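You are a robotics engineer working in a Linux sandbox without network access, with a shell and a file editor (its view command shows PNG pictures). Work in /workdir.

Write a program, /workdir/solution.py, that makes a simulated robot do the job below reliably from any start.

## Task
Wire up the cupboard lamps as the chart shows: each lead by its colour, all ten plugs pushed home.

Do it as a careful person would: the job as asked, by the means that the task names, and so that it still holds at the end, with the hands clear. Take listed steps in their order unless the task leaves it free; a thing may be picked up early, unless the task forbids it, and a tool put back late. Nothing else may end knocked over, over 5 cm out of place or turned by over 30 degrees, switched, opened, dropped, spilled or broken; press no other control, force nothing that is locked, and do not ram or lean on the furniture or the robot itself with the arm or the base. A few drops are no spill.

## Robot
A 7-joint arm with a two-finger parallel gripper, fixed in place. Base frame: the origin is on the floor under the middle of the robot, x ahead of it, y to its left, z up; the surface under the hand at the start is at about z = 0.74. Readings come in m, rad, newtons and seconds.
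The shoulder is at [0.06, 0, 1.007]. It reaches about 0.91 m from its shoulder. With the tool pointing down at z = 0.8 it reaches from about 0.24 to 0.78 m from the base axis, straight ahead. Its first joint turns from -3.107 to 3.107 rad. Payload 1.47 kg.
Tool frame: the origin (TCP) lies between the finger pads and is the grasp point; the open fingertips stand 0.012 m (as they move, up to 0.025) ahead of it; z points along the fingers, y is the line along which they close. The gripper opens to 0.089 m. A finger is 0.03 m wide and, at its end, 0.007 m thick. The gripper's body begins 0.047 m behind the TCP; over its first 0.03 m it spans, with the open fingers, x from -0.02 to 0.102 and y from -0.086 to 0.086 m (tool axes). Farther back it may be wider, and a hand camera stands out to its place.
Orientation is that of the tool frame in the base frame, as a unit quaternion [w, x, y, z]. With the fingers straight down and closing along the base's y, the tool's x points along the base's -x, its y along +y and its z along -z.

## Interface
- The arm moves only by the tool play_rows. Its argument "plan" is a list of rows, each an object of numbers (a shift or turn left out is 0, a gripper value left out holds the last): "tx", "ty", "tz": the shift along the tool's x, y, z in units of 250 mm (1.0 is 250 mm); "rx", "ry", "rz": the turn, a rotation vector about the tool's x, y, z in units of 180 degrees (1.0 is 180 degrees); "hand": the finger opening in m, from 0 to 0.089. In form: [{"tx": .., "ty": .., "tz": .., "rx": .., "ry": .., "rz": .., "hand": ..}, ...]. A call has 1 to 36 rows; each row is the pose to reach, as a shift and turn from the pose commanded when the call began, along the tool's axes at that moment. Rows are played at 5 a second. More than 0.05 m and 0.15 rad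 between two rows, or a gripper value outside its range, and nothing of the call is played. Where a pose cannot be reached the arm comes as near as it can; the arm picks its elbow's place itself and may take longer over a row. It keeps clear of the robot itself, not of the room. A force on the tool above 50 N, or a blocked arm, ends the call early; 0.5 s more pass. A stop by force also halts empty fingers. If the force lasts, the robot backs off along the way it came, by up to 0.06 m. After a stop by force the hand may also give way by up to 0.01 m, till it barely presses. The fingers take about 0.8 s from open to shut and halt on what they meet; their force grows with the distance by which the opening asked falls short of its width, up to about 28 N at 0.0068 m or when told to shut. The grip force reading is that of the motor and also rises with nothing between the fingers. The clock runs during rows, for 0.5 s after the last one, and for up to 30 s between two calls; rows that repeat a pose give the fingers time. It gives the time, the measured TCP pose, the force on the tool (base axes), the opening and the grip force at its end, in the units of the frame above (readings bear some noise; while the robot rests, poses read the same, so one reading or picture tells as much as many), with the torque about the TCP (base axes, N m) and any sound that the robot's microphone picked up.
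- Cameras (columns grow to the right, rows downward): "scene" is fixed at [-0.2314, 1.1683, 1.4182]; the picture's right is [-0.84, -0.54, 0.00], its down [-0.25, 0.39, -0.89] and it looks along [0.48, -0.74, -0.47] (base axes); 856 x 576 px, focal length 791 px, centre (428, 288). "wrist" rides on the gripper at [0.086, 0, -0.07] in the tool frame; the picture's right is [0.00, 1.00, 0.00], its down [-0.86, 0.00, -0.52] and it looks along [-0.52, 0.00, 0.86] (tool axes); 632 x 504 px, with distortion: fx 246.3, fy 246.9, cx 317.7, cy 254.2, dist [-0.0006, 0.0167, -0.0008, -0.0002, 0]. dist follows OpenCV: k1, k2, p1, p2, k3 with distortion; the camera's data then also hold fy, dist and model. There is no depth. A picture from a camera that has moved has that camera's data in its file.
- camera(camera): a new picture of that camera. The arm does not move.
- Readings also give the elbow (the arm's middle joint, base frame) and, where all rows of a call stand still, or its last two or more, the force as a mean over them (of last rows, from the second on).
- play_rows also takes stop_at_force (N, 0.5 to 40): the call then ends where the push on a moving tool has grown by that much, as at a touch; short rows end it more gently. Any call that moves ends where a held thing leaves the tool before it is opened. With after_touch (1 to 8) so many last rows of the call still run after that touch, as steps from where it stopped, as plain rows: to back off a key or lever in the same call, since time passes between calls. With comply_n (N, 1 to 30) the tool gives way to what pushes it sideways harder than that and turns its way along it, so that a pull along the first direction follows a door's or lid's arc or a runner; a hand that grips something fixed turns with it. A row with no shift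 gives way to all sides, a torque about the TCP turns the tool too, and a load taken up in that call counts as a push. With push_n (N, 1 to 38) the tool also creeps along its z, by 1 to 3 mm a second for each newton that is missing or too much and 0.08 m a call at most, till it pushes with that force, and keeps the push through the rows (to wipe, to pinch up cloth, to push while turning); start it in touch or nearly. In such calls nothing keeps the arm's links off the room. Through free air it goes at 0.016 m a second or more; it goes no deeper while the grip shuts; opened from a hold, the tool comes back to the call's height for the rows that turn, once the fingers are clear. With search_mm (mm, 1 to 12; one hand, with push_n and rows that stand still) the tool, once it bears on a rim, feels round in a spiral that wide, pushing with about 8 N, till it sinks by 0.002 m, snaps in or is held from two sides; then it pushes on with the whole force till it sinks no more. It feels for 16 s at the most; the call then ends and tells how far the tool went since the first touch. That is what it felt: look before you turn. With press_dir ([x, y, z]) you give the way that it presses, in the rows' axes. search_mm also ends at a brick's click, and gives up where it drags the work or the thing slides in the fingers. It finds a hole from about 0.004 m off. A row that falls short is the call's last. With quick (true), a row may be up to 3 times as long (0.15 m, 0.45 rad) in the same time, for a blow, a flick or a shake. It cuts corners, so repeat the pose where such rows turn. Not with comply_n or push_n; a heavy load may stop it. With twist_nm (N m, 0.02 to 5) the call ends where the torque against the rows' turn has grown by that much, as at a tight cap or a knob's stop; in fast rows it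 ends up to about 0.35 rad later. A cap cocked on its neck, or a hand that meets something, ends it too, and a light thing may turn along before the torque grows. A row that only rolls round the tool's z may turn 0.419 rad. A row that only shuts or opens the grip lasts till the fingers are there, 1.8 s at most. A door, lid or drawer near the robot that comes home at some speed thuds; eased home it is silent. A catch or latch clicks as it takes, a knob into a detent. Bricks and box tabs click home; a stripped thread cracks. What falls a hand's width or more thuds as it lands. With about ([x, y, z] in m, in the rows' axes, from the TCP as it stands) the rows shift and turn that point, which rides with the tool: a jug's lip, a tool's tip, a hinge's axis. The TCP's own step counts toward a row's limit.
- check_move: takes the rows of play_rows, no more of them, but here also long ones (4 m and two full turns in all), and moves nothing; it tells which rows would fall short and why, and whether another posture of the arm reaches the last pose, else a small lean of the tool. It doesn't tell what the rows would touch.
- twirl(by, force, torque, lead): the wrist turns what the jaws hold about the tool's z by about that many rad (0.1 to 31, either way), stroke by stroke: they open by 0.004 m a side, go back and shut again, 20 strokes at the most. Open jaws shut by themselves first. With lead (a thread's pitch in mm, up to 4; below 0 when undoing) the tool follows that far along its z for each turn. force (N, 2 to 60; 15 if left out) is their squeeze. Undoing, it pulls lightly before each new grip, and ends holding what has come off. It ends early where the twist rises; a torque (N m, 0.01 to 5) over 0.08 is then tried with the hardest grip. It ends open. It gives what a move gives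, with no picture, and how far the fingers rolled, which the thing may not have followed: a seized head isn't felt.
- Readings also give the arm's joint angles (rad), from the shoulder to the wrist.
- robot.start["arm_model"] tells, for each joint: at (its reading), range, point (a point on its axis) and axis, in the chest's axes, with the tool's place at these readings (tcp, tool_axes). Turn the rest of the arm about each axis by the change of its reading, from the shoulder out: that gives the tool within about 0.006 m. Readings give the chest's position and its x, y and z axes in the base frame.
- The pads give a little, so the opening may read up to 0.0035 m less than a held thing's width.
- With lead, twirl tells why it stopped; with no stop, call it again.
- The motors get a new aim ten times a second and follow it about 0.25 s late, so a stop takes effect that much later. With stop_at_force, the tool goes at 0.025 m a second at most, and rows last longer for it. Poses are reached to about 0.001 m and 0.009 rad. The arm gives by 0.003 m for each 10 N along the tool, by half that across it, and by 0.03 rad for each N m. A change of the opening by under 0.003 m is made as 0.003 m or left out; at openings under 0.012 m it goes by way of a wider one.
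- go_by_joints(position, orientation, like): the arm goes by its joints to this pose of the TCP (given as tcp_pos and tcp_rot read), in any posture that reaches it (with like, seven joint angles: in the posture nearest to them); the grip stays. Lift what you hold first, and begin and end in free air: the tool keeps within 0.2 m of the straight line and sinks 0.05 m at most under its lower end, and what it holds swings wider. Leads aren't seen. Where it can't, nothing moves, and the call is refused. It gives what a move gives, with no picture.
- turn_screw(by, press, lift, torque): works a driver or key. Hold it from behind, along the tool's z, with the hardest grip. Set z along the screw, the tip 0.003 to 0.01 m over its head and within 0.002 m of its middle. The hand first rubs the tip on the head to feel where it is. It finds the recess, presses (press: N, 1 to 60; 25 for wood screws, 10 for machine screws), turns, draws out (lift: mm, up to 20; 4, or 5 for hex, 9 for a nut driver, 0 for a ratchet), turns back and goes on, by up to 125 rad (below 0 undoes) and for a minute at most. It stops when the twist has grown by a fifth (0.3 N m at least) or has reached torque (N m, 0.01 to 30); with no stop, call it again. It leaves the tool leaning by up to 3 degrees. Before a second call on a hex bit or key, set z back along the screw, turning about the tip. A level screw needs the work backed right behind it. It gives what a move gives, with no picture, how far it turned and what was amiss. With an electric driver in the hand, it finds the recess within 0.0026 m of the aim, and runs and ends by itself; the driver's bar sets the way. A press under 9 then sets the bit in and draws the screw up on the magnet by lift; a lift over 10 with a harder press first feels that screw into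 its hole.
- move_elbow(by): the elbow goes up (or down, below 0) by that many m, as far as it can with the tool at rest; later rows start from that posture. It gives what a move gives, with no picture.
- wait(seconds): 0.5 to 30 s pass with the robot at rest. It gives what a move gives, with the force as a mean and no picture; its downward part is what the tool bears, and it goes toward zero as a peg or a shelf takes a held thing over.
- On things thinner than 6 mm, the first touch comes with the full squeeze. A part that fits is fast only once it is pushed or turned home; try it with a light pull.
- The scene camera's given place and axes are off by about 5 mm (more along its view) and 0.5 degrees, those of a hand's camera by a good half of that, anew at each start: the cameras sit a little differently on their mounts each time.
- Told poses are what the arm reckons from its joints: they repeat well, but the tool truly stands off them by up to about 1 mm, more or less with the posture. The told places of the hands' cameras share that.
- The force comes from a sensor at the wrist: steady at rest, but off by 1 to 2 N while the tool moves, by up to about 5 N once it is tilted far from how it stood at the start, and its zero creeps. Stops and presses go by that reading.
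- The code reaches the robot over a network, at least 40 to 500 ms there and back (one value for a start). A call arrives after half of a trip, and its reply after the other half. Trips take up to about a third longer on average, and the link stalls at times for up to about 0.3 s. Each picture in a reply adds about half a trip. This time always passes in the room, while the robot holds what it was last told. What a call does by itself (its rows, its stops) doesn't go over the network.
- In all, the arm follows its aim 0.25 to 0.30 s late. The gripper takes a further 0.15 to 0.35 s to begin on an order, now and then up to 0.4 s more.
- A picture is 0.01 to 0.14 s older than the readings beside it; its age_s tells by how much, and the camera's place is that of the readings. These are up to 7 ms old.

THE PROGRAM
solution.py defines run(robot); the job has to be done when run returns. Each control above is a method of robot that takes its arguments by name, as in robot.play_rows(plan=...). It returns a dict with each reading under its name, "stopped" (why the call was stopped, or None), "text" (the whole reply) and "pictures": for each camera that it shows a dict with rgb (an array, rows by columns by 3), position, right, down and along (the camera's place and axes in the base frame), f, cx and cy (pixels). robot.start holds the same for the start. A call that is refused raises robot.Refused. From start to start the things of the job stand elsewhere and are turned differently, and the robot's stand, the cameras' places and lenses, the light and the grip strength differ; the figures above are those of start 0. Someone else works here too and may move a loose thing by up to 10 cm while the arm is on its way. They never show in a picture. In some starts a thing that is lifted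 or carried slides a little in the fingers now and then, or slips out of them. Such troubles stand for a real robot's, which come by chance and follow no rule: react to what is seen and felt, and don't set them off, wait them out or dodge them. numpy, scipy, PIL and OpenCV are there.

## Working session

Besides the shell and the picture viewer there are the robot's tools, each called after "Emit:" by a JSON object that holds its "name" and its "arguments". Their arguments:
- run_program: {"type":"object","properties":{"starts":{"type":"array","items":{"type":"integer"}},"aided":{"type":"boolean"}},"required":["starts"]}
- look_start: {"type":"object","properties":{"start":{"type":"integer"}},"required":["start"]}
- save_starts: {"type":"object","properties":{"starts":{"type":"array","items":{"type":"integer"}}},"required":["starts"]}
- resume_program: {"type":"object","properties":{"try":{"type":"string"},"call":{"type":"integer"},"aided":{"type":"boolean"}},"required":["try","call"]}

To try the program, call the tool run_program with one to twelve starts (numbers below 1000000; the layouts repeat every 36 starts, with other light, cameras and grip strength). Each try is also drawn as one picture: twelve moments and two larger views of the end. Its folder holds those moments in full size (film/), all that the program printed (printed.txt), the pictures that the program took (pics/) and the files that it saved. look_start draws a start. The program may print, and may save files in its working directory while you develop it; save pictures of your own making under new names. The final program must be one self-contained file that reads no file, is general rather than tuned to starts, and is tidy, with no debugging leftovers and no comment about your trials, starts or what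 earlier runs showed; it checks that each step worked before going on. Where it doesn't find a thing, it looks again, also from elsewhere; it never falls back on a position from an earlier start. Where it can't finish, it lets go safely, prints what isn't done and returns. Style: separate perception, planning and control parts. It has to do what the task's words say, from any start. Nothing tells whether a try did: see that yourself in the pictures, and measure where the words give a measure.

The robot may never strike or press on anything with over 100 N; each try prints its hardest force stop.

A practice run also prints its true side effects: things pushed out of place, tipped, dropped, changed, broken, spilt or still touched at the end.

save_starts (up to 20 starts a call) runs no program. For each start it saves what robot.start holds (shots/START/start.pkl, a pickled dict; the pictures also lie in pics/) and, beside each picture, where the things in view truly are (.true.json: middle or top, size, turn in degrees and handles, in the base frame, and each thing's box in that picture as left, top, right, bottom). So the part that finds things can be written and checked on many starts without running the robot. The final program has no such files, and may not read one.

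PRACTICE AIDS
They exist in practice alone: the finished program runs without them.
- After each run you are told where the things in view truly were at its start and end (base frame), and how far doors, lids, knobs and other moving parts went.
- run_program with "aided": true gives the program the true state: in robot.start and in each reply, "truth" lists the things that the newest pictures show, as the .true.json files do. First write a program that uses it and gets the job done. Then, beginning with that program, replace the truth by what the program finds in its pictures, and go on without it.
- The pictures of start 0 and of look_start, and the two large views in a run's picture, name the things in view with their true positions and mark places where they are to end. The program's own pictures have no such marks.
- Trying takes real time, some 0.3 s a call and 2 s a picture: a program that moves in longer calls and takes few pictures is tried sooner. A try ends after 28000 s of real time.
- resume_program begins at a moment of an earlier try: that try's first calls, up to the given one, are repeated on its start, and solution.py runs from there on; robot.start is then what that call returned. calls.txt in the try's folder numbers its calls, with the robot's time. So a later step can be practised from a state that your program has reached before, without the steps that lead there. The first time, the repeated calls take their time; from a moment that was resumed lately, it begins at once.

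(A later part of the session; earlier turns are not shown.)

```bash
cd /workdir && ls -la . src dev && wc -l src/*.py dev/*.py && cat src/00_head.py src/10_view.py
```

```text
.:
total 84
drwxr-xr-x  9 agent agent  4096 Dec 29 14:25 .
drwxr-xr-x 22 root  root   4096 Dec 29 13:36 ..
drwxr-xr-x  2 agent agent  4096 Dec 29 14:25 dev
drwxr-xr-x  2 agent agent  4096 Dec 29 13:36 pics
drwxr-xr-x 12 agent agent  4096 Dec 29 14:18 runs
drwxr-xr-x 78 agent agent  4096 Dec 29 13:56 shots
-rw-r--r--  1 agent agent 42872 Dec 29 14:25 solution.py
drwxr-xr-x  2 agent agent  4096 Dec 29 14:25 src
drwxr-xr-x  3 agent agent  4096 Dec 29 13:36 start0
drwxr-xr-x  2 agent agent  4096 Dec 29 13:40 v

dev:
total 60
drwxr-xr-x 2 agent agent 4096 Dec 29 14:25 .
drwxr-xr-x 9 agent agent 4096 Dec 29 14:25 ..
-rw-r--r-- 1 agent agent 2262 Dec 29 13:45 ba0.py
-rw-r--r-- 1 agent agent 1955 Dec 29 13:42 base0.py
-rw-r--r-- 1 agent agent 4340 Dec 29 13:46 base1.py
-rw-r--r-- 1 agent agent 4309 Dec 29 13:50 base2.py
-rw-r--r-- 1 agent agent 1369 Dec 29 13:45 cam0.py
-rw-r--r-- 1 agent agent 1036 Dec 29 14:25 collect.py
-rw-r--r-- 1 agent agent 2206 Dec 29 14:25 hook.py
-rw-r--r-- 1 agent agent  907 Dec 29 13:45 kin0.py
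-rw-r--r-- 1 agent agent 1031 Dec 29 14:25 load.py
-rw-r--r-- 1 agent agent  807 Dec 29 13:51 t1.py
-rw-r--r-- 1 agent agent 1917 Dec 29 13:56 t2.py

src:
total 60
drwxr-xr-x 2 agent agent 4096 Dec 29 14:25 .
drwxr-xr-x 9 agent agent 4096 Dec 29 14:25 ..
-rw-r--r-- 1 agent agent 7177 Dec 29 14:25 00_head.py
-rw-r--r-- 1 agent agent 8812 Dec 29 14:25 10_view.py
-rw-r--r-- 1 agent agent 6685 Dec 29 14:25 20_bench.py
-rw-r--r-- 1 agent agent 6640 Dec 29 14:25 40_plan.py
-rw-r--r-- 1 agent agent 4865 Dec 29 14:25 60_arm.py
-rw-r--r-- 1 agent agent 5451 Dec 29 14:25 70_survey.py
  184 src/00_head.py
  185 src/10_view.py
  137 src/20_bench.py
  136 src/40_plan.py
  106 src/60_arm.py
  108 src/70_survey.py
   45 dev/ba0.py
   42 dev/base0.py
   84 dev/base1.py
   77 dev/base2.py
   25 dev/cam0.py
   18 dev/collect.py
   41 dev/hook.py
   18 dev/kin0.py
   16 dev/load.py
   15 dev/t1.py
   29 dev/t2.py
 1266 total
"""Wire up the cupboard lamps: read the chart, then plug in both ends of the five leads.

Perception finds the rail, its sockets, the chart and the plugs in wrist pictures.
Planning chooses viewpoints, grasps, the order of work and where loose ends are laid.
Control moves the arm, checks each step and repeats what did not work.
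"""
from dataclasses import dataclass
from functools import cached_property, lru_cache
from itertools import product

import cv2
import numpy as np
from scipy.ndimage import maximum_filter
from scipy.optimize import least_squares, linear_sum_assignment
from scipy.spatial.transform import Rotation

# ======================================================================================
# Dimensions of the kit (m) and geometry
# ======================================================================================

TABLE_Z = 0.74
UP = np.array([0.0, 0.0, 1.0])

# Rail frame: the origin is on the table under the first socket; x runs along the rail to the
# lamps, y into the sockets, z up.
SOCKETS = {"power unit OUT": 0.0, "dimmer IN": 0.085, "dimmer OUT": 0.135, "splitter IN": 0.22,
           "splitter A": 0.265, "splitter B": 0.30, "splitter C": 0.335,
           "sink lamp": 0.44, "rack lamp": 0.54, "coffee lamp": 0.64}
SOCKET_HEIGHT = 0.036
RAIL_SPAN, RAIL_DEPTH, RAIL_HEIGHT, CLAMP = (-0.114, 0.706), (-0.003, 0.089), 0.018, 0.022
UNIT_DEPTH = 0.072
UNITS = ((-0.085, 0.026, 0.058), (0.065, 0.155, 0.058), (0.2, 0.361, 0.058),  # from, to, top
         (0.404, 0.476, 0.065), (0.504, 0.576, 0.065), (0.604, 0.676, 0.065))

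CHART_WIDTH, CHART_LENGTH, CHART_LEAN, CHART_BASE = 0.42, 0.293, np.radians(25), 0.193

# Plug frame: the origin is in the middle of the square body; x points to the barrel's tip.
PLUG_HALF, PLUG_FRONT, PLUG_TIP, PLUG_TAIL = 0.0064, 0.014, 0.024, -0.024
LEAD_LENGTH = {"black": 0.204, "grey": 0.204, "red": 0.224, "yellow": 0.375, "blue": 0.545}
COLOURS = tuple(LEAD_LENGTH)


def unit(v):
    return v / np.linalg.norm(v, axis=-1, keepdims=True)


def ramp(x, low, high):
    return np.clip((x - low) / (high - low), 0.0, 1.0)


def wrap(angle):
    return (angle + np.pi) % (2 * np.pi) - np.pi


def turn(rotvec):
    return cv2.Rodrigues(np.array(rotvec, float))[0]


def turn_between(a, b):
    """The rotation vector, in the axes of a, that takes orientation a to b."""
    return Rotation.from_matrix(a.T @ b).as_rotvec()


@dataclass
class Frame:
    """A place p with axes R (as columns)."""
    p: np.ndarray
    R: np.ndarray

    def __matmul__(self, other):
        return Frame(self.out(other.p), self.R @ other.R)

    def inverse(self):
        return Frame(-self.p @ self.R, self.R.T)

    def out(self, points):
        return np.asarray(points, float) @ self.R.T + self.p

    def into(self, points):
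        return (np.asarray(points, float) - self.p) @ self.R

    def shifted(self, by):
        return Frame(self.p + by, self.R)

    def offset(self, shift=(0, 0, 0), rotvec=(0, 0, 0)):
        """This frame, shifted and turned along its own axes."""
        return self @ Frame(np.array(shift, float), turn(rotvec))


def level_frame(x, y, z, yaw):
    return Frame(np.array([x, y, z], float), turn([0, 0, yaw]))


@dataclass
class Box:
    frame: Frame
    low: tuple
    high: tuple

    def distance(self, points):
        """Signed distance of points from the box."""
        local = self.frame.into(points)
        gap = np.maximum(self.low - local, local - self.high)
        return np.linalg.norm(np.maximum(gap, 0), axis=-1) + np.minimum(gap.max(axis=-1), 0)

    def corners(self):
        return self.frame.out(list(product(*zip(self.low, self.high))))

    def hit(self, origin, rays):
        """How far each ray goes till it meets the box (inf for a miss)."""
        start = self.frame.into(origin)
        near, far = 0.0, np.inf
        for axis in range(3):
            slope = rays @ self.frame.R[:, axis].astype(np.float32) + 1e-9
            a = float(self.low[axis] - start[axis]) / slope
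            b = float(self.high[axis] - start[axis]) / slope
            near, far = np.maximum(near, np.minimum(a, b)), np.minimum(far, np.maximum(a, b))
        return np.where(near < far, near, np.inf)


def plug_box(frame):
    return Box(frame, (PLUG_TAIL, -PLUG_HALF, -PLUG_HALF), (PLUG_FRONT + 0.006, PLUG_HALF, PLUG_HALF))


def fingertip_z(opening):
    """How far the fingertips stand ahead of the TCP: the fingers swing on parallel links."""
    return np.sqrt(0.055 ** 2 - (opening / 2 - 0.009) ** 2) - 0.030


def hand_parts(opening):
    """The gripper as convex parts, each given by the corners of its two end faces (tool frame)."""
    def slab(z, half_x, y_low, y_high, x=0.0):
        return [(x - half_x, y_low, z), (x + half_x, y_low, z), (x + half_x, y_high, z), (x - half_x, y_high, z)]

    y, tip = opening / 2, fingertip_z(opening)
    sections = [slab(tip, 0.015, y, y + 0.007), slab(tip - 0.036, 0.016, y, y + 0.014),
                slab(tip - 0.058, 0.017, y, y + 0.035), slab(-0.09, 0.018, 0.01, 0.062)]
    finger = [np.array(a + b) for a, b in zip(sections, sections[1:])]
    body = [slab(-0.047, 0.022, -0.035, 0.035), slab(-0.075, 0.038, -0.052, 0.052), slab(-0.30, 0.06, -0.055, 0.055)]
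    camera = slab(-0.05, 0.02, -0.022, 0.022, 0.085) + slab(-0.10, 0.025, -0.022, 0.022, 0.085)
    return (finger + [part * [1, -1, 1] for part in finger]
            + [np.array(a + b) for a, b in zip(body, body[1:])] + [np.array(camera)])


class Bench:
    """What stands still: the rail, the table top and the chart, as far as they are known."""

    def __init__(self):
        self.rail = None
        self.chart = None  # level frame at the middle of the chart's foot, axes like the rail's
        self.top = ((RAIL_SPAN[0] - 0.2, -0.2), (RAIL_SPAN[1] + 0.15, 0.3))  # table, in the rail frame

    def rail_boxes(self):
        if self.rail is None:
            return []
        (x0, x1), (y0, y1) = RAIL_SPAN, RAIL_DEPTH
        return ([Box(self.rail, (x0, y0, 0), (x1, y1, RAIL_HEIGHT)),
                 Box(self.rail, (x0 - CLAMP, 0.027, 0), (x1 + CLAMP, 0.06, RAIL_HEIGHT + 0.003))]
                + [Box(self.rail, (a, 0, 0), (b, UNIT_DEPTH, top)) for a, b, top in UNITS])

    def chart_sheet(self):
        """The chart's face: x to the right, y up the sheet, z out of it."""
        return self.chart.offset(rotvec=(np.pi / 2 - CHART_LEAN, 0, 0))

    def chart_boxes(self):
        if self.chart is None:
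            return []
        half = CHART_WIDTH / 2 + 0.005
        return [Box(self.chart_sheet(), (-half, 0, -0.03), (half, CHART_LENGTH + 0.005, 0.003)),
                Box(self.chart, (-half, 0, 0), (half, CHART_BASE, 0.01))]

    def boxes(self):
        return self.rail_boxes() + self.chart_boxes()

    def table_margin(self, points):
        """How far points lie inside the table's edges."""
        local = self.rail.into(points)[..., :2]
        return np.minimum(local - self.top[0], self.top[1] - local).min(axis=-1)

    def seat(self, socket):
        """The frame of a plug that is home in this socket."""
        return self.rail.offset((SOCKETS[socket], -PLUG_FRONT, SOCKET_HEIGHT), (0, 0, np.pi / 2))


# ======================================================================================
# Perception: pictures
# ======================================================================================

@lru_cache(maxsize=4)
def pixel_rays(shape, focal, centre, dist):
    """The unit ray of each pixel, in the camera's axes."""
    matrix = np.array([[focal[0], 0, centre[0]], [0, focal[1], centre[1]], [0, 0, 1]])
    pixels = np.indices(shape)[::-1].reshape(2, -1).T.astype(np.float32)
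    flat = cv2.undistortPoints(pixels[:, None], matrix, np.array(dist))[:, 0]
    return unit(np.c_[flat, np.ones(len(flat))]).reshape(*shape, 3).astype(np.float32)


def blur(image, sigma):
    return cv2.GaussianBlur(np.asarray(image, np.float32), (0, 0), sigma)


def local_mean(image, weight, sigma, default):
    """A wide weighted blur, which tends to the default where there is no weight."""
    size = image.shape[1::-1]
    weight = weight.astype(np.float32)[..., None]
    stack = cv2.resize(np.dstack([image * weight, weight]), None, fx=0.25, fy=0.25, interpolation=cv2.INTER_AREA)
    stack = blur(stack, sigma / 4)
    mean = (stack[..., :-1] + 0.01 * default) / (stack[..., -1:] + 0.01)
    return cv2.resize(mean.astype(np.float32), size)


class View:
    """One wrist picture, with its camera and what its pixels show.

    `mount` is how the camera truly sits relative to its told place: a shift and a turn.
    """

    def __init__(self, picture, tool, opening, bench, mount):
        self.picture, self.tool, self.opening, self.bench = picture, tool, opening, bench
        self.rgb = np.asarray(picture["rgb"])
        self.shape = self.rgb.shape[:2]
        axes = np.array([picture["right"], picture["down"], picture["along"]], float).T
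        self.told = Frame(np.array(picture["position"], float), Rotation.from_matrix(axes).as_matrix())
        self.camera = self.told.offset(mount[:3], mount[3:])
        self.focal = (float(picture["f"]), float(picture.get("fy", picture["f"])))
        self.centre = (float(picture["cx"]), float(picture["cy"]))
        self.dist = tuple(float(k) for k in picture.get("dist", np.zeros(5)))

    def renewed(self, mount):
        """The same picture, read with what is now known of the camera and the bench."""
        return View(self.picture, self.tool, self.opening, self.bench, mount)

    def project(self, points, camera=None):
        local = (camera or self.camera).into(points)
        depth = np.maximum(local[..., 2], 1e-3)
        x, y = np.clip(local[..., 0] / depth, -4, 4), np.clip(local[..., 1] / depth, -4, 4)
        k1, k2, p1, p2, k3 = self.dist
        r2 = x * x + y * y
        gain = 1 + r2 * (k1 + r2 * (k2 + r2 * k3))
        bent = [x * gain + 2 * p1 * x * y + p2 * (r2 + 2 * x * x), y * gain + p1 * (r2 + 2 * y * y) + 2 * p2 * x * y]
        return np.stack(bent, axis=-1) * self.focal + self.centre

    def sample(self, image, points):
        """The image's values where a 2-D array of points shows; 0 outside the picture."""
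        pixels = self.project(points).astype(np.float32)
        return cv2.remap(np.asarray(image, np.float32), pixels[..., 0], pixels[..., 1], cv2.INTER_LINEAR)

    def outline(self, parts, margin):
        """Mask of convex parts, widened by a margin in pixels."""
        mask = np.zeros(self.shape, np.uint8)
        for part in parts:
            cv2.fillConvexPoly(mask, cv2.convexHull(np.round(self.project(part)).astype(np.int32)), 1)
        return cv2.dilate(mask, np.ones((2 * margin + 1,) * 2, np.uint8)) > 0

    @cached_property
    def rays(self):
        return pixel_rays(self.shape, self.focal, self.centre, self.dist) @ self.camera.R.T.astype(np.float32)

    @cached_property
    def open_sight(self):
        """The pixels that the gripper doesn't cover."""
        parts = hand_parts(self.opening)
        fingers = self.outline([self.tool.out(part) for part in parts[:6]], 6)
        palm_row = self.project(self.tool.out([0.024, 0, -0.047]))[1]
        fingers[int(min(palm_row, 0.84 * self.shape[0])):] = True
        return ~fingers

    @cached_property
    def rail_range(self):
        """For each pixel, how far away the rail or a unit on it is."""
        return self._range(self.bench.rail_boxes())

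    @cached_property
    def chart_range(self):
        return self._range(self.bench.chart_boxes())

    def _range(self, boxes):
        coarse = np.ascontiguousarray(self.rays[::2, ::2])
        nearest = np.full(coarse.shape[:2], np.inf, np.float32)
        for box in boxes:
            nearest = np.minimum(nearest, box.hit(self.camera.p, coarse))
        nearest = cv2.erode(np.minimum(nearest, 9).astype(np.float32), np.ones((3, 3), np.uint8))
        return nearest.repeat(2, 0).repeat(2, 1)[:self.shape[0], :self.shape[1]]

    @cached_property
    def over_table(self):
        """The pixels in open sight whose rays end on the table top, unless something stands on it."""
        reach = (self.camera.p[2] - TABLE_Z) / np.maximum(-self.rays[..., 2], 0.02)
        if self.bench.rail is None:
            inside = reach < 0.7
        else:
            inside = self.bench.table_margin(self.camera.p + self.rays * reach[..., None]) > 0.003
        return inside & self.open_sight & (self.chart_range > 5)

    @cached_property
    def on_table(self):
        return self.over_table & (self.rail_range > 5)

    @cached_property
    def tones(self):
        """Per pixel: log red over green, log green over blue, log brightness."""
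        level = np.log(blur(self.rgb, 0.7) + 6)
        return np.dstack([level[..., 0] - level[..., 1], level[..., 1] - level[..., 2], level[..., 1]])

    @cached_property
    def wood(self):
        """The tones of the bare table near each pixel, with its light, shade and sheen."""
        region = self.on_table if self.on_table.sum() > 2000 else self.open_sight
        warmth = self.tones[..., 0] + self.tones[..., 1]
        low, high = np.percentile(warmth[region], [40, 90])
        usual = np.median(self.tones[region & (warmth >= low) & (warmth <= high)], axis=0)
        off = self.tones - usual
        bare = region & (warmth > 0.55 * (usual[0] + usual[1])) & (off[..., 0] < 0.15) & (off[..., 1] < 0.2)
        bare = cv2.erode(bare.astype(np.uint8), np.ones((3, 3), np.uint8))
        return local_mean(self.tones, bare, 12, usual)

    @cached_property
    def relative(self):
        return self.tones - self.wood

    @cached_property
    def paleness(self):
        """0 for wood, about 1 for anything white, grey or black."""
        return -(self.relative[..., 0] + self.relative[..., 1]) / np.clip(self.wood[..., 0] + self.wood[..., 1], 0.3, 0.62)

    @cached_property
    def evidence(self):
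        """For each lead colour, how much each pixel shows it (0 to 1); black and grey look alike here."""
        red_green, green_blue = self.relative[..., 0], self.relative[..., 1]
        blue = ramp(-(self.tones[..., 0] + self.tones[..., 1]) - 0.4 * (red_green + green_blue), 0.45, 0.85)
        red = ramp(red_green - 0.3 * np.maximum(green_blue, 0), 0.1, 0.36)
        yellow = ramp(green_blue - np.abs(red_green), 0.14, 0.46)
        plain = ramp(self.paleness, 0.25, 0.7) * (1 - blue) * (1 - red)
        return {"red": red, "yellow": yellow, "blue": blue, "black": plain, "grey": plain}

    def telling(self, colour, distance):
        """The pixels that tell whether there is something of this colour at this distance."""
        if colour in ("black", "grey"):
            return self.on_table
        return self.open_sight & (self.rail_range > distance) & (self.chart_range > 5)


def grid(frame, xs, ys, z=0.0):
    """Points of a plane in this frame; rows go along y."""
    x, y = np.meshgrid(xs, ys)
    return frame.out(np.dstack([x, y, np.full_like(x, z)]))


def mosaic(views, images, masks, points):
    """The mean of the images over the points, nearer views counting more; and where anything was seen."""
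    total = weights = 0.0
    for view, image, mask in zip(views, images, masks):
        weight = (view.sample(mask, points) > 0.99) / np.linalg.norm(points - view.camera.p, axis=-1) ** 6
        values = view.sample(image, points).reshape(*weight.shape, -1)
        total, weights = total + values * weight[..., None], weights + weight
    return (total / np.maximum(weights, 1e-9)[..., None]).astype(np.float32), weights > 0


def peak(scores):
    """Row and column of the highest score, to a fraction of a pixel."""
    index = np.unravel_index(scores.argmax(), scores.shape)
    place = np.array(index, float)
    for axis, line in enumerate((scores[:, index[1]], scores[index[0]])):
        i = index[axis]
        if 0 < i < len(line) - 1:
            place[axis] += 0.5 * (line[i - 1] - line[i + 1]) / min(line[i - 1] - 2 * line[i] + line[i + 1], -1e-9)
    return place
```

```bash
cd /workdir && cat src/20_bench.py src/40_plan.py
```

```text
# ======================================================================================
# Perception: rail, sockets, table and chart
# ======================================================================================

def match_on_table(views, images, masks, around, spans, z, pattern, pattern_spans, step=0.004):
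    """Find a pattern(x, y) on a level plane, turned by up to 20 degrees from the frame `around`.

    Returns the pattern's frame and the correlation.
    """
    xs, ys = (np.arange(a, b, step) for a, b in spans)
    px, py = (np.arange(a, b, step) for a, b in pattern_spans)
    template = blur(pattern(*np.meshgrid(px, py)), 0.8)
    middle = np.array([xs.mean(), ys.mean(), 0])
    best = None, -1.0

    def trial(angle):
        frame = around.offset(middle, (0, 0, angle)).offset(-middle)
        picture, _ = mosaic(views, images, masks, grid(frame, xs, ys, z))
        scores = np.nan_to_num(cv2.matchTemplate(picture, template, cv2.TM_CCOEFF_NORMED))
        row, column = peak(scores)
        return frame.offset((xs[0] + column * step - px[0], ys[0] + row * step - py[0], 0)), scores.max()

    angle = 0.0
    for reach, count in ((20, 11), (2, 5), (0.5, 3)):
        for candidate in angle + np.radians(np.linspace(-reach, reach, count)):
            found = trial(candidate)
            if found[1] > best[1]:
                best, angle = found, candidate
    return best


def between(x, low, high):
    return (x >= low) & (x <= high)


def find_rail(views):
    """The rail's frame, to a few mm: a pale strip on the wood with one dark and five bright units."""
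    def pattern(x, y):
        strip = between(x, *RAIL_SPAN) & between(y, -0.003, 0.083)
        shade = -0.2 * strip
        for index, (a, b, _) in enumerate(UNITS):
            shade[between(x, a, b) & between(y, 0, UNIT_DEPTH)] = 0.3 if index else -0.6
        return np.dstack([strip, shade])

    images = [blur(np.dstack([np.clip(view.paleness, 0, 1), np.clip(view.relative[..., 2], -0.7, 0.4)]), 1.5)
              for view in views]
    frame, score = match_on_table(
        views, images, [view.open_sight for view in views], level_frame(0, 0, TABLE_Z, -np.pi / 2),
        ((-0.92, 0.56), (0.22, 0.95)), 0.052, pattern, ((-0.16, 0.75), (-0.04, 0.125)))
    return frame if score > 0.5 else None


def spot_sockets(view, rail, slack):
    """(socket index, pixel) of each socket's ring that the view shows within `slack` of its expected place."""
    step, half = 0.00035, 24
    radius = np.hypot(*np.meshgrid(*[np.arange(-half, half + 1) * step] * 2))
    shifts = int(slack / step)
    offsets = np.arange(-half - shifts, half + shifts + 1) * step
    grey = view.rgb.astype(np.float32).mean(axis=2)
    found = []
    for index, along in enumerate(SOCKETS.values()):
        face = rail.offset((along, 0, SOCKET_HEIGHT), (np.pi / 2, 0, 0))
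        sight = face.into(view.camera.p)
        if np.linalg.norm(sight) > 0.26 or unit(sight)[2] < 0.35:
            continue
        if view.sample(view.open_sight, grid(face, [-0.008, 0.008], [-0.008, 0.008])).min() < 1:
            continue
        ring, housing = (0.75, 1.0) if index else (1.0, 0.3)
        template = blur(np.select([radius < 0.0033, radius < 0.0074], [0.0, ring], housing), 1.5)
        scores = cv2.matchTemplate(view.sample(grey, grid(face, offsets, offsets)), template, cv2.TM_CCOEFF_NORMED)
        place = peak(scores) - shifts
        if scores.max() > 0.88 and np.abs(place).max() < shifts - 1:
            found.append((index, view.project(face.out([place[1] * step, place[0] * step, 0]))))
    return found


def fit_sockets(views, rail, mount):
    """Refine the rail's frame and the camera's mount so that all socket sightings agree.

    Returns both, and whether the sightings bear the result out.
    """
    places = np.array([(along, 0, SOCKET_HEIGHT) for along in SOCKETS.values()])
    spread = np.array([0.02, 0.02, 0.0007, 0.05] + [0.004] * 3 + [0.008] * 3)
    start, x = rail, np.r_[np.zeros(4), mount]
    for slack in (0.012, 0.004, 0.003):
        sightings = [(view, spot_sockets(view.renewed(x[4:]), rail, slack)) for view in views]
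        sightings = [(view, [i for i, _ in seen], np.array([px for _, px in seen])) for view, seen in sightings if seen]
        if len(sightings) < 3:
            return start, mount, False

        def errors(x):
            sockets = start.offset(x[:3], (0, 0, x[3])).out(places)
            misses = [view.project(sockets[indices], view.told.offset(x[4:7], x[7:])) - pixels
                      for view, indices, pixels in sightings]
            return np.r_[np.concatenate(misses).ravel() / 0.5, x / spread]

        fit = least_squares(errors, x, x_scale=spread, loss="soft_l1")
        x = fit.x
        rail = start.offset(x[:3], (0, 0, x[3]))
    seen = {index for _, indices, _ in sightings for index in indices}
    sound = len(seen) >= 9 and np.median(np.abs(fit.fun[:-len(x)])) < 1.2
    return rail.shifted(UP * (TABLE_Z - rail.p[2])), x[4:], sound


def find_table(views, bench):
    """The corners of the table top in the rail frame, as far as the wood can be seen to go."""
    step = 0.004
    xs, ys = np.arange(-0.36, 0.96, step), np.arange(-0.36, -0.02, step)
    tones, seen = mosaic(views, [blur(view.tones, 1.5) for view in views], [view.open_sight for view in views],
                         grid(bench.rail, xs, ys))
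    near = seen & between(xs, *RAIL_SPAN) & between(ys, -0.12, -0.03)[:, None]
    usual = np.median(tones[near], axis=0)
    wood = seen & (tones[..., 1] > 0.68 * usual[1]) & (tones[..., 0] > 0.55 * usual[0])

    def edge(is_wood, places):
        return places[np.argmax(np.cumsum(is_wood - 0.5))]

    columns = between(xs, *RAIL_SPAN)
    front = edge((wood[:, columns].sum(axis=1) / np.maximum(seen[:, columns].sum(axis=1), 1))[::-1], ys[::-1])
    share = wood[ys > front].sum(axis=0) / np.maximum(seen[ys > front].sum(axis=0), 1)
    left, right = edge(share[xs < 0][::-1], xs[xs < 0][::-1]), edge(share[xs > 0], xs[xs > 0])
    return (left, front), (right, bench.top[1][1])


def find_chart(views, bench):
    """The frame of the chart's foot: a straight pale edge behind the rail."""
    def pattern(x, y):
        return (np.abs(x) < CHART_WIDTH / 2) & (y > 0)

    images = [np.clip(view.paleness, 0, 1) * (1 - view.evidence["blue"]) * ramp(view.relative[..., 2], -0.5, -0.15)
              for view in views]
    frame, score = match_on_table(
        views, images, [view.open_sight & (view.rail_range > 5) for view in views], bench.rail,
        ((-0.3, 0.9), (0.05, 0.4)), 0.002, pattern, ((-0.25, 0.25), (-0.028, 0.024)), step=0.003)
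    return frame if score > 0.6 else None


# ======================================================================================
# Planning: the arm's reach and the hand's room
# ======================================================================================

FINGERS_DOWN = np.diag([1.0, -1.0, -1.0])
CAMERA_PLACE = np.array([0.086, 0.0, -0.07])
CAMERA_TILT = np.radians(31)
LOOK_OPENING = 0.024


def tool_axes(yaw, roll=0.0, pitch=0.0):
    """Fingers down with the camera's side towards `yaw`; a pitch leans the fingers that way."""
    return turn([0, 0, yaw]) @ turn([roll, 0, 0]) @ turn([0, -pitch, 0]) @ FINGERS_DOWN


class Kinematics:
    """The arm's joints, solved with the elbow up over the line from the shoulder to the wrist."""

    FREE = [0, 1, 3, 4, 5, 6]

    def __init__(self, start):
        model = start["arm_model"]
        chest = Frame(np.array(start["chest position"]), np.array(start["chest axes"]).T)
        self.zero = np.array(model["at"])
        self.points, self.axes = chest.out(model["point"]), unit(np.array(model["axis"]) @ chest.R.T)
        axes = Rotation.from_matrix(chest.R @ np.array(model["tool_axes"]).T).as_matrix()
        self.tool = Frame(chest.out(model["tcp"]), axes)
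        self.shoulder = self.points[1]
        self.limits = np.array(model["range"]) + [0.05, -0.05]
        self.limits[3, 0] = 0.68  # the elbow stays bent
        self.limits[5, 0] = 0.12  # the wrist stays bent

    def bearing(self, point):
        return np.arctan2(point[1] - self.shoulder[1], point[0] - self.shoulder[0])

    def forward(self, joints):
        moved, points, axes = Frame(np.zeros(3), np.eye(3)), [], []
        for point, axis, change in zip(self.points, self.axes, joints - self.zero):
            points.append(moved.out(point))
            axes.append(moved.R @ axis)
            rotation = turn(axis * change)
            moved = moved @ Frame(point - rotation @ point, rotation)
        return moved @ self.tool, np.array(points), np.array(axes)

    def solve(self, pose):
        """Joint angles for this tool pose, or None if it is out of easy reach."""
        if np.linalg.norm(pose.out([0, 0, -0.247]) - self.shoulder) > 0.73:
            return None
        _, _, _, yaw, _, _ = self.coordinates(pose)
        bearing = self.bearing(pose.p)
        joints = np.array([bearing, 0, 0, 2.0, 0, 1.1, np.clip(bearing - yaw, -3.0, 3.0)])
        for _ in range(25):
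            tool, points, axes = self.forward(joints)
            error = np.r_[pose.p - tool.p, 0.3 * tool.R @ turn_between(tool.R, pose.R)]
            if np.linalg.norm(error) < 3e-4:
                return joints if np.all(between(joints, *self.limits.T)) else None
            jacobian = np.r_[np.cross(axes, tool.p - points).T, 0.3 * axes.T][:, self.FREE]
            change = jacobian.T @ np.linalg.solve(jacobian @ jacobian.T + 1e-4 * np.eye(6), error)
            joints[self.FREE] += change * min(1.0, 0.5 / np.abs(change).max())
        return None

    def coordinates(self, pose):
        """Place, yaw, roll and pitch; between two of these the last joint never meets its end."""
        yaw, roll, pitch = Rotation.from_matrix(pose.R @ FINGERS_DOWN).as_euler("ZXY")
        bearing = self.bearing(pose.p)
        return np.r_[pose.p, bearing + wrap(yaw - bearing), roll, -pitch]

    def blend(self, a, b, shares):
        """Poses on the way from a to b."""
        first, last = self.coordinates(a), self.coordinates(b)
        return [Frame(c[:3], tool_axes(*c[3:])) for c in first + np.outer(shares, last - first)]


@lru_cache(maxsize=16)
def hand_points(opening):
    """Points all over the gripper's surface, densest on the fingers."""
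    points = []
    for part in hand_parts(opening):
        count = 7 if part[:, 2].max() > 0 else 5
        shares = np.linspace(0, 1, count)
        for level in shares:
            a, b, c, d = part[:4] + level * (part[4:] - part[:4])
            for u, v in product(shares, repeat=2):
                if level == 0 or u in (0, 1) or v in (0, 1):
                    points.append((1 - v) * (a + u * (b - a)) + v * (d + u * (c - d)))
    return np.array(points)


def clearance(poses, opening, boxes):
    """The least distance of the gripper from the boxes, over these poses."""
    points = np.concatenate([pose.out(hand_points(opening)) for pose in poses])
    return min((box.distance(points).min() for box in boxes), default=np.inf)


def plan_view(kinematics, boxes, eye, target, yaws):
    """A tool pose with the camera at or near the eye and the target in open sight, or None.

    `yaws` are the preferred directions of the camera's side of the hand.
    """
    eye, target = np.array(eye, float), np.array(target, float)
    outward = kinematics.bearing(eye)
    easy = kinematics.shoulder + 0.5 * np.array([np.cos(outward), np.sin(outward), 0])
    for give in (0.0, 0.03, 0.06, 0.1, 0.15):
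        place = eye + give * unit(np.r_[(easy - eye)[:2], 1e-6]) + UP * give / 2
        for yaw, pitch in product([*yaws, outward], (0.0, 0.25, 0.5, 0.75, 1.0, 1.25, -0.25)):
            axes = tool_axes(yaw, 0, pitch)
            pose = Frame(place - axes @ CAMERA_PLACE, axes)
            back, side, ahead = (target - place) @ axes @ turn([0, -CAMERA_TILT, 0]) * [-1, 1, 1]
            if not (between(back, -0.72 * ahead, 0.0) and abs(side) < 0.95 * ahead):
                continue
            if (pose.out(hand_points(LOOK_OPENING))[:, 2].min() > TABLE_Z + 0.05
                    and clearance([pose], LOOK_OPENING, boxes) > 0.015 and kinematics.solve(pose) is not None):
                return pose
    return None


def plan_travel(kinematics, bench, start, goal):
    """Waypoints that take the empty hand from one pose to another, over the rail and round the chart."""
    def raised(pose, height):
        return pose.shifted(UP * max(0.0, height - pose.p[2]))

    def free(route):
        poses = [pose for a, b in zip([start] + route, route) for pose in kinematics.blend(a, b, np.linspace(0, 1, 7))]
        return clearance(poses, LOOK_OPENING, bench.boxes()) >= min(0.015, at_ends - 0.001)

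    at_ends = clearance([start, goal], LOOK_OPENING, bench.boxes())
    low = TABLE_Z + 0.085
    routes = [[raised(start, height), raised(goal, height), goal] for height in (low, low + 0.05)]
    if bench.rail is not None:
        def over_rail(pose):
            along, depth, _ = bench.rail.into(pose.p)
            return raised(pose, low + 0.06).shifted(-bench.rail.R[:, 1] * max(0.0, depth - 0.02))
        routes.append([raised(start, low + 0.06), over_rail(start), over_rail(goal), raised(goal, low + 0.06), goal])
    return next(filter(free, routes), routes[-1])
```

```bash
cd /workdir && cat src/60_arm.py src/70_survey.py dev/hook.py dev/collect.py dev/load.py
```

```text
# ======================================================================================
# Control: the arm
# ======================================================================================

class Setback(Exception):
    """A step did not work; the job goes on from a new look."""


class Arm:
    """Moves the tool to poses in the base frame and keeps track of the commanded pose."""

    ROW_TIME, MOST_ROWS = 0.2, 36

    def __init__(self, robot):
        self.robot = robot
        self.kinematics = Kinematics(robot.start)
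        self._take(robot.start)
        self.aim = self.pose

    def _take(self, reply):
        w, x, y, z = reply["tcp_rot"]
        self.reply = reply
        self.pose = Frame(np.array(reply["tcp_pos"], float), Rotation.from_quat([x, y, z, w]).as_matrix())
        self.force = np.array(reply["ft_force"], float)
        self.width = float(reply["width"])
        self.joints = np.array(reply["joint angles"], float)

    def heard(self, *sounds):
        lines = [line for line in self.reply["text"].splitlines() if line.startswith("heard")]
        return any(sound in line for line in lines for sound in sounds)

    def _play(self, poses, hand=None, free=True, **options):
        """Play one row for each pose; tells whether all of them were played and reached."""
        start, rows = self.aim, []
        for pose in poses:
            values = np.r_[start.into(pose.p) / 0.25, turn_between(start.R, pose.R) / np.pi]
            rows.append(dict(zip(("tx", "ty", "tz", "rx", "ry", "rz"), values.tolist())))
            if hand is not None:
                rows[-1]["hand"] = float(hand)
        self._take(self.robot.play_rows(plan=rows, **options))
        text = self.reply["text"]
        complete = not self.reply["stopped"] and "out of reach" not in text
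        if complete:
            self.aim = poses[-1]
            if free:
                self._reconcile()
        elif "on the row's line" in text and len(poses) > 1:
            way = np.array([start.p] + [pose.p for pose in poses])
            dense = np.concatenate([np.linspace(a, b, 20) for a, b in zip(way, way[1:])])
            nearest = np.argmin(np.linalg.norm(dense - self.pose.p, axis=1))
            self.aim = Frame(dense[nearest], poses[nearest // 20].R)
        else:
            self.aim = self.pose
        return complete

    def _reconcile(self):
        """In free air the tool stands where it is commanded to, but for a small scatter."""
        shift, rotvec = self.aim.into(self.pose.p), turn_between(self.aim.R, self.pose.R)
        trust = 1.0 if np.linalg.norm(shift) > 0.002 or np.linalg.norm(rotvec) > 0.02 else 0.25
        self.aim = self.aim.offset(trust * shift, trust * rotvec)

    def move(self, *waypoints, speed=0.2, turn_rate=0.65, hand=None, gently=False, free=True, **options):
        """Go through the waypoints (m/s, rad/s); `gently` eases in and out. Tells whether it got there."""
        poses, last = [], self.aim
        for waypoint in waypoints:
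            change = self.kinematics.coordinates(waypoint) - self.kinematics.coordinates(last)
            seconds = max(np.linalg.norm(change[:3]) / speed, np.linalg.norm(change[3:]) / turn_rate)
            if seconds > 0.02 or waypoint is waypoints[-1]:
                count = int(np.ceil(seconds * (1.6 if gently else 1.0) / self.ROW_TIME + 1e-6))
                shares = np.arange(1, count + 1) / count
                poses += self.kinematics.blend(last, waypoint, 0.5 - 0.5 * np.cos(np.pi * shares) if gently else shares)
                last = waypoint
        poses.append(poses[-1])
        while poses:
            count = 1
            while (count < min(len(poses), self.MOST_ROWS)
                   and np.linalg.norm(turn_between(self.aim.R, poses[count].R)) < 2.8):
                count += 1
            if not self._play(poses[:count], hand, free and count == len(poses), **options):
                return False
            poses = poses[count:]
        return True

    def grip(self, opening):
        self._play([self.aim], opening, free=False)

    def swing_to(self, pose):
        """Go by the joints, ending with the elbow up. Tells whether that was possible."""
        joints = self.kinematics.solve(pose)
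        if joints is None:
            return False
        x, y, z, w = Rotation.from_matrix(pose.R).as_quat().tolist()
        try:
            self._take(self.robot.go_by_joints(position=pose.p.tolist(), orientation=[w, x, y, z], like=joints.tolist()))
        except self.robot.Refused:
            return False
        self.aim = self.pose if self.reply["stopped"] else pose
        return not self.reply["stopped"]

    def elbow_strayed(self):
        return abs(self.joints[2]) > 0.45 or abs(self.joints[4]) > 1.4

    def picture(self):
        return self.robot.camera(camera="wrist")["pictures"]["wrist"]


# ======================================================================================
# Control: looking
# ======================================================================================

class Eyes:
    """Takes wrist pictures from chosen places, and surveys the bench."""

    def __init__(self, arm):
        self.arm, self.bench = arm, Bench()
        self.mount = np.zeros(6)
        self.told_mounts = []

    def snap(self):
        """A view from where the hand is."""
        picture = self.arm.picture()
        told = View(picture, self.arm.pose, self.arm.width, self.bench, self.mount).told
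        self.told_mounts.append(self.arm.pose.inverse() @ told)
        in_hand = Frame(np.mean([m.p for m in self.told_mounts], axis=0),
                        Rotation.from_matrix([m.R for m in self.told_mounts]).mean().as_matrix())
        return View(picture, told @ in_hand.inverse(), self.arm.width, self.bench, self.mount)

    def travel(self, pose):
        """Take the empty hand to a pose; tells whether it got there."""
        arm = self.arm
        for _ in range(2):
            route = plan_travel(arm.kinematics, self.bench, arm.aim, pose)
            if arm.move(*route, hand=LOOK_OPENING) and not arm.elbow_strayed():
                return True
            self.straighten()
        return arm.move(*plan_travel(arm.kinematics, self.bench, arm.aim, pose), hand=LOOK_OPENING)

    def straighten(self):
        """Rise into free air and bring the elbow back up."""
        arm = self.arm
        arm.move(arm.aim.shifted(UP * max(0.0, TABLE_Z + 0.2 - arm.aim.p[2])))
        bearing = arm.kinematics.bearing(arm.aim.p)
        place = arm.kinematics.shoulder + [0.4 * np.cos(bearing), 0.4 * np.sin(bearing), -0.02]
        arm.move(Frame(place, arm.aim.R))
        arm.swing_to(Frame(place, tool_axes(bearing)))

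    def look(self, eye, target, yaws=None):
        """A view of the target from about the eye's place, or None."""
        if yaws is None:
            yaws = [self.arm.kinematics.coordinates(self.arm.aim)[3], self.facing()]
        pose = plan_view(self.arm.kinematics, self.bench.boxes(), eye, target, yaws)
        return self.snap() if pose is not None and self.travel(pose) else None

    def look_along(self, stations, yaws=None):
        """Views for (eye, target) pairs in the rail frame, beginning at the nearer end."""
        pairs = [self.bench.rail.out(pair) for pair in stations]
        if np.linalg.norm(pairs[-1][0] - self.arm.aim.p) < np.linalg.norm(pairs[0][0] - self.arm.aim.p):
            pairs.reverse()
        return [view for view in (self.look(eye, target, yaws) for eye, target in pairs) if view is not None]

    def facing(self):
        """The yaw that points into the sockets."""
        inward = self.bench.rail.R[:, 1]
        return np.arctan2(inward[1], inward[0])

    def survey(self):
        """Find the rail and its sockets, the table's edges and the chart."""
        views = []
        for ahead in (0.47, 0.56, 0.38):
            views += self._look_from_above(ahead)
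            self.bench.rail = None
            self.bench.rail = find_rail([view.renewed(self.mount) for view in views])
            if self.bench.rail is not None and self._measure_sockets():
                break
        else:
            raise Setback("the rail and its sockets were not found")
        views = [view.renewed(self.mount) for view in views]
        self.bench.top = find_table(views + self.overview(), self.bench)
        for depth in (None, 0.1, 0.03):
            if depth is not None:
                views += self.look_along([((x, depth, 0.42), (x, 0.22, 0)) for x in (0.05, 0.3, 0.55)], [self.facing()])
            self.bench.chart = find_chart(views, self.bench)
            if self.bench.chart is not None:
                return
        raise Setback("the chart was not found")

    def _look_from_above(self, ahead):
        poses = [Frame(np.array([ahead, side, TABLE_Z + 0.33]), tool_axes(0, 0, CAMERA_TILT)) for side in (0.45, 0.17, -0.11)]
        poses = [pose for pose in poses if self.arm.kinematics.solve(pose) is not None]
        if self.arm.aim.p[1] < 0.17:
            poses.reverse()
        if self.bench.rail is None and not self.told_mounts:
            self.arm.move(self.arm.aim.shifted(UP * max(0.0, TABLE_Z + 0.33 - self.arm.aim.p[2])), hand=LOOK_OPENING)
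            self.arm.swing_to(Frame(poses[0].p - [0.08, 0, 0], tool_axes(0)))
        return [self.snap() for pose in poses if self.travel(pose)]

    def _measure_sockets(self):
        """Look at the sockets with the hand turned three ways, which also shows how the camera sits."""
        views = []
        for depth, height in ((-0.10, 0.16), (-0.12, 0.19)):
            for yaw, shift in ((1.9, -0.03), (-1.9, 0.03), (0.0, 0.0)):
                stations = [((x + shift, depth, height), (x, 0, SOCKET_HEIGHT)) for x in (0.07, 0.28, 0.54)]
                views += self.look_along(stations, [self.facing() + yaw, self.facing() + 0.75 * yaw])
            self.bench.rail, self.mount, sound = fit_sockets(views, self.bench.rail, self.mount)
            if sound:
                return True
        return False

    def overview(self, depth=-0.02, height=0.29):
        """Views that cover the table in front of the rail."""
        stations = [((x, depth, height), (x, depth - 0.08, 0)) for x in (-0.05, 0.17, 0.39, 0.62)]
        return self.look_along(stations, [self.facing()])



# ---- dev hook ----
import pickle as _pk, time as _tm, traceback as _tb
_LOG = open('log.txt', 'w'); _VIEWS = []; _STATE = {}
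def dlog(*a):
    print(*[np.round(x, 4).tolist() if isinstance(x, np.ndarray) else (round(float(x), 4) if isinstance(x, (float, np.floating)) else x) for x in a], file=_LOG, flush=True)
class _Spy:
    def __init__(s, r): s._r = r; s.start = r.start; s.Refused = r.Refused; s.n = 0; s.truth = None
    def __getattr__(s, name):
        f = getattr(s._r, name)
        def g(**k):
            s.n += 1
            try: o = f(**k)
            except Exception as e:
                dlog('#%d' % s.n, name, 'REFUSED', e); raise
            if name == 'camera': s.truth = o.get('truth')
            else:
                ex = [l[:150] for l in o['text'].split('\n') if not l.startswith(('clock','tcp_','chest','elbow','joints allow','width','finger_f','ft_f','moment','joint ang','mean force'))]
                dlog('  #%d' % s.n, name[:4], len(k.get('plan', [])), {a: b for a, b in k.items() if a in ('stop_at_force',)} or '', 't', o.get('clock'), o.get('tcp_pos'), 'F', o.get('ft_force'), 'w', o.get('width'), 'q', np.round(o.get('joint angles', []), 1), ex or '')
            return o
        return g
_snap = Eyes.snap
def _snap2(self):
    v = _snap(self); v.index = len(_VIEWS); pic = dict(v.picture); pic['rgb'] = cv2.imencode('.png', pic['rgb'])[1]
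    _VIEWS.append(dict(picture=pic, tool=(v.tool.p, v.tool.R), opening=v.opening, truth=self.arm.robot.truth, call=self.arm.robot.n)); _STATE['eyes'] = self
    dlog('  #%d view %d' % (self.arm.robot.n, v.index))
    return v
Eyes.snap = _snap2
def _save():
    e = _STATE.get('eyes')
    if e is None: return
    b = e.bench; fr = lambda f: None if f is None else (f.p, f.R)
    _pk.dump(dict(views=_VIEWS, mount=e.mount, rail=fr(b.rail), chart=fr(b.chart), top=b.top, extra={k: v for k, v in _STATE.items() if k != 'eyes'}), open('data.pkl', 'wb'))
_run = run
def run(robot):
    t = _tm.time(); c = _tm.process_time()
    try: _run(_Spy(robot))
    except Exception:
        dlog(_tb.format_exc()); print(_tb.format_exc()[-600:])
    finally:
        dlog('real', _tm.time() - t, 'cpu', _tm.process_time() - c); _save()
def run(robot):
    arm = Arm(robot); eyes = Eyes(arm)
    eyes.survey(); b = eyes.bench
    dlog('rail', b.rail.p, eyes.facing(), 'mount', eyes.mount, 'top', np.array(b.top), 'chart', b.chart.p, b.rail.into(b.chart.p))
    _STATE['n_survey'] = len(_VIEWS)
    sheet = b.chart_sheet()
    eyes.look(sheet.out([0, 0.15, 0.33]), sheet.out([0, 0.17, 0]), [eyes.facing()])
    seen = {}
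    for v in _VIEWS:
        for t in v['truth'] or []:
            if t['name'].endswith('plug'): seen[(t['name'], tuple(np.round(t['centre'], 2)))] = t['centre']
    _STATE['close'] = []
    for (name, _), c in sorted(seen.items(), key=lambda kv: kv[1][1])[::2]:
        c = np.array(c); n = len(_VIEWS)
        yaw = np.pi / 2 if c[1] > 0.2 else -np.pi / 2
        u = np.array([np.cos(yaw), np.sin(yaw), 0]); w = np.cross(UP, u)
        eyes.look(c + UP * 0.17 + 0.05 * w, c, [yaw]); eyes.look(c + UP * 0.17 - 0.05 * w, c, [yaw]); eyes.look(c + UP * 0.15 + 0.086 * u, c, [yaw])
        _STATE['close'].append((name, c, list(range(n, len(_VIEWS)))))
import glob, pickle
exec(''.join(open(f).read() for f in sorted(glob.glob('/workdir/src/*.py'))))
np.set_printoptions(precision=4, suppress=True, linewidth=170)
class Data:
    def __init__(s, d):
        D = pickle.load(open(d + '/data.pkl', 'rb')); s.D = D; s.extra = D['extra']; s.mount = D['mount']
        s.bench = Bench(); s.bench.rail = D['rail'] and Frame(*D['rail']); s.bench.chart = D['chart'] and Frame(*D['chart']); s.bench.top = D['top']
    def view(s, i):
        v = s.D['views'][i]; p = dict(v['picture']); p['rgb'] = cv2.imdecode(p['rgb'], 1)
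        w = View(p, Frame(*v['tool']), v['opening'], s.bench, s.mount); w.truth = v['truth']; w.index = i
        return w
def tile(ims, n, path='/workdir/v/a.png'):
    h = max(i.shape[0] for i in ims); w = max(i.shape[1] for i in ims)
    ims = [np.pad(i, ((0, h - i.shape[0]), (0, w - i.shape[1]), (0, 0))) for i in ims]
    ims += [ims[0] * 0] * (-len(ims) % n)
    cv2.imwrite(path, np.vstack([np.hstack(ims[i:i + n]) for i in range(0, len(ims), n)])[:, :, ::-1])
```

```bash
cd /workdir && cat > build.sh <<'E'
#!/bin/bash
# usage: ./build.sh [extra dev files...]
cd /workdir && cat src/*.py "$@" > solution.py && python3 -c "import ast;ast.parse(open('solution.py').read())" && wc -l solution.py
E
chmod +x build.sh && ./build.sh dev/collect.py dev/hook.py; ls runs
```

```text
915 solution.py
003_start0
004_start0
005_start0
006_start0
006_start1
006_start11
006_start21
006_start27
006_start5
009_start0
```

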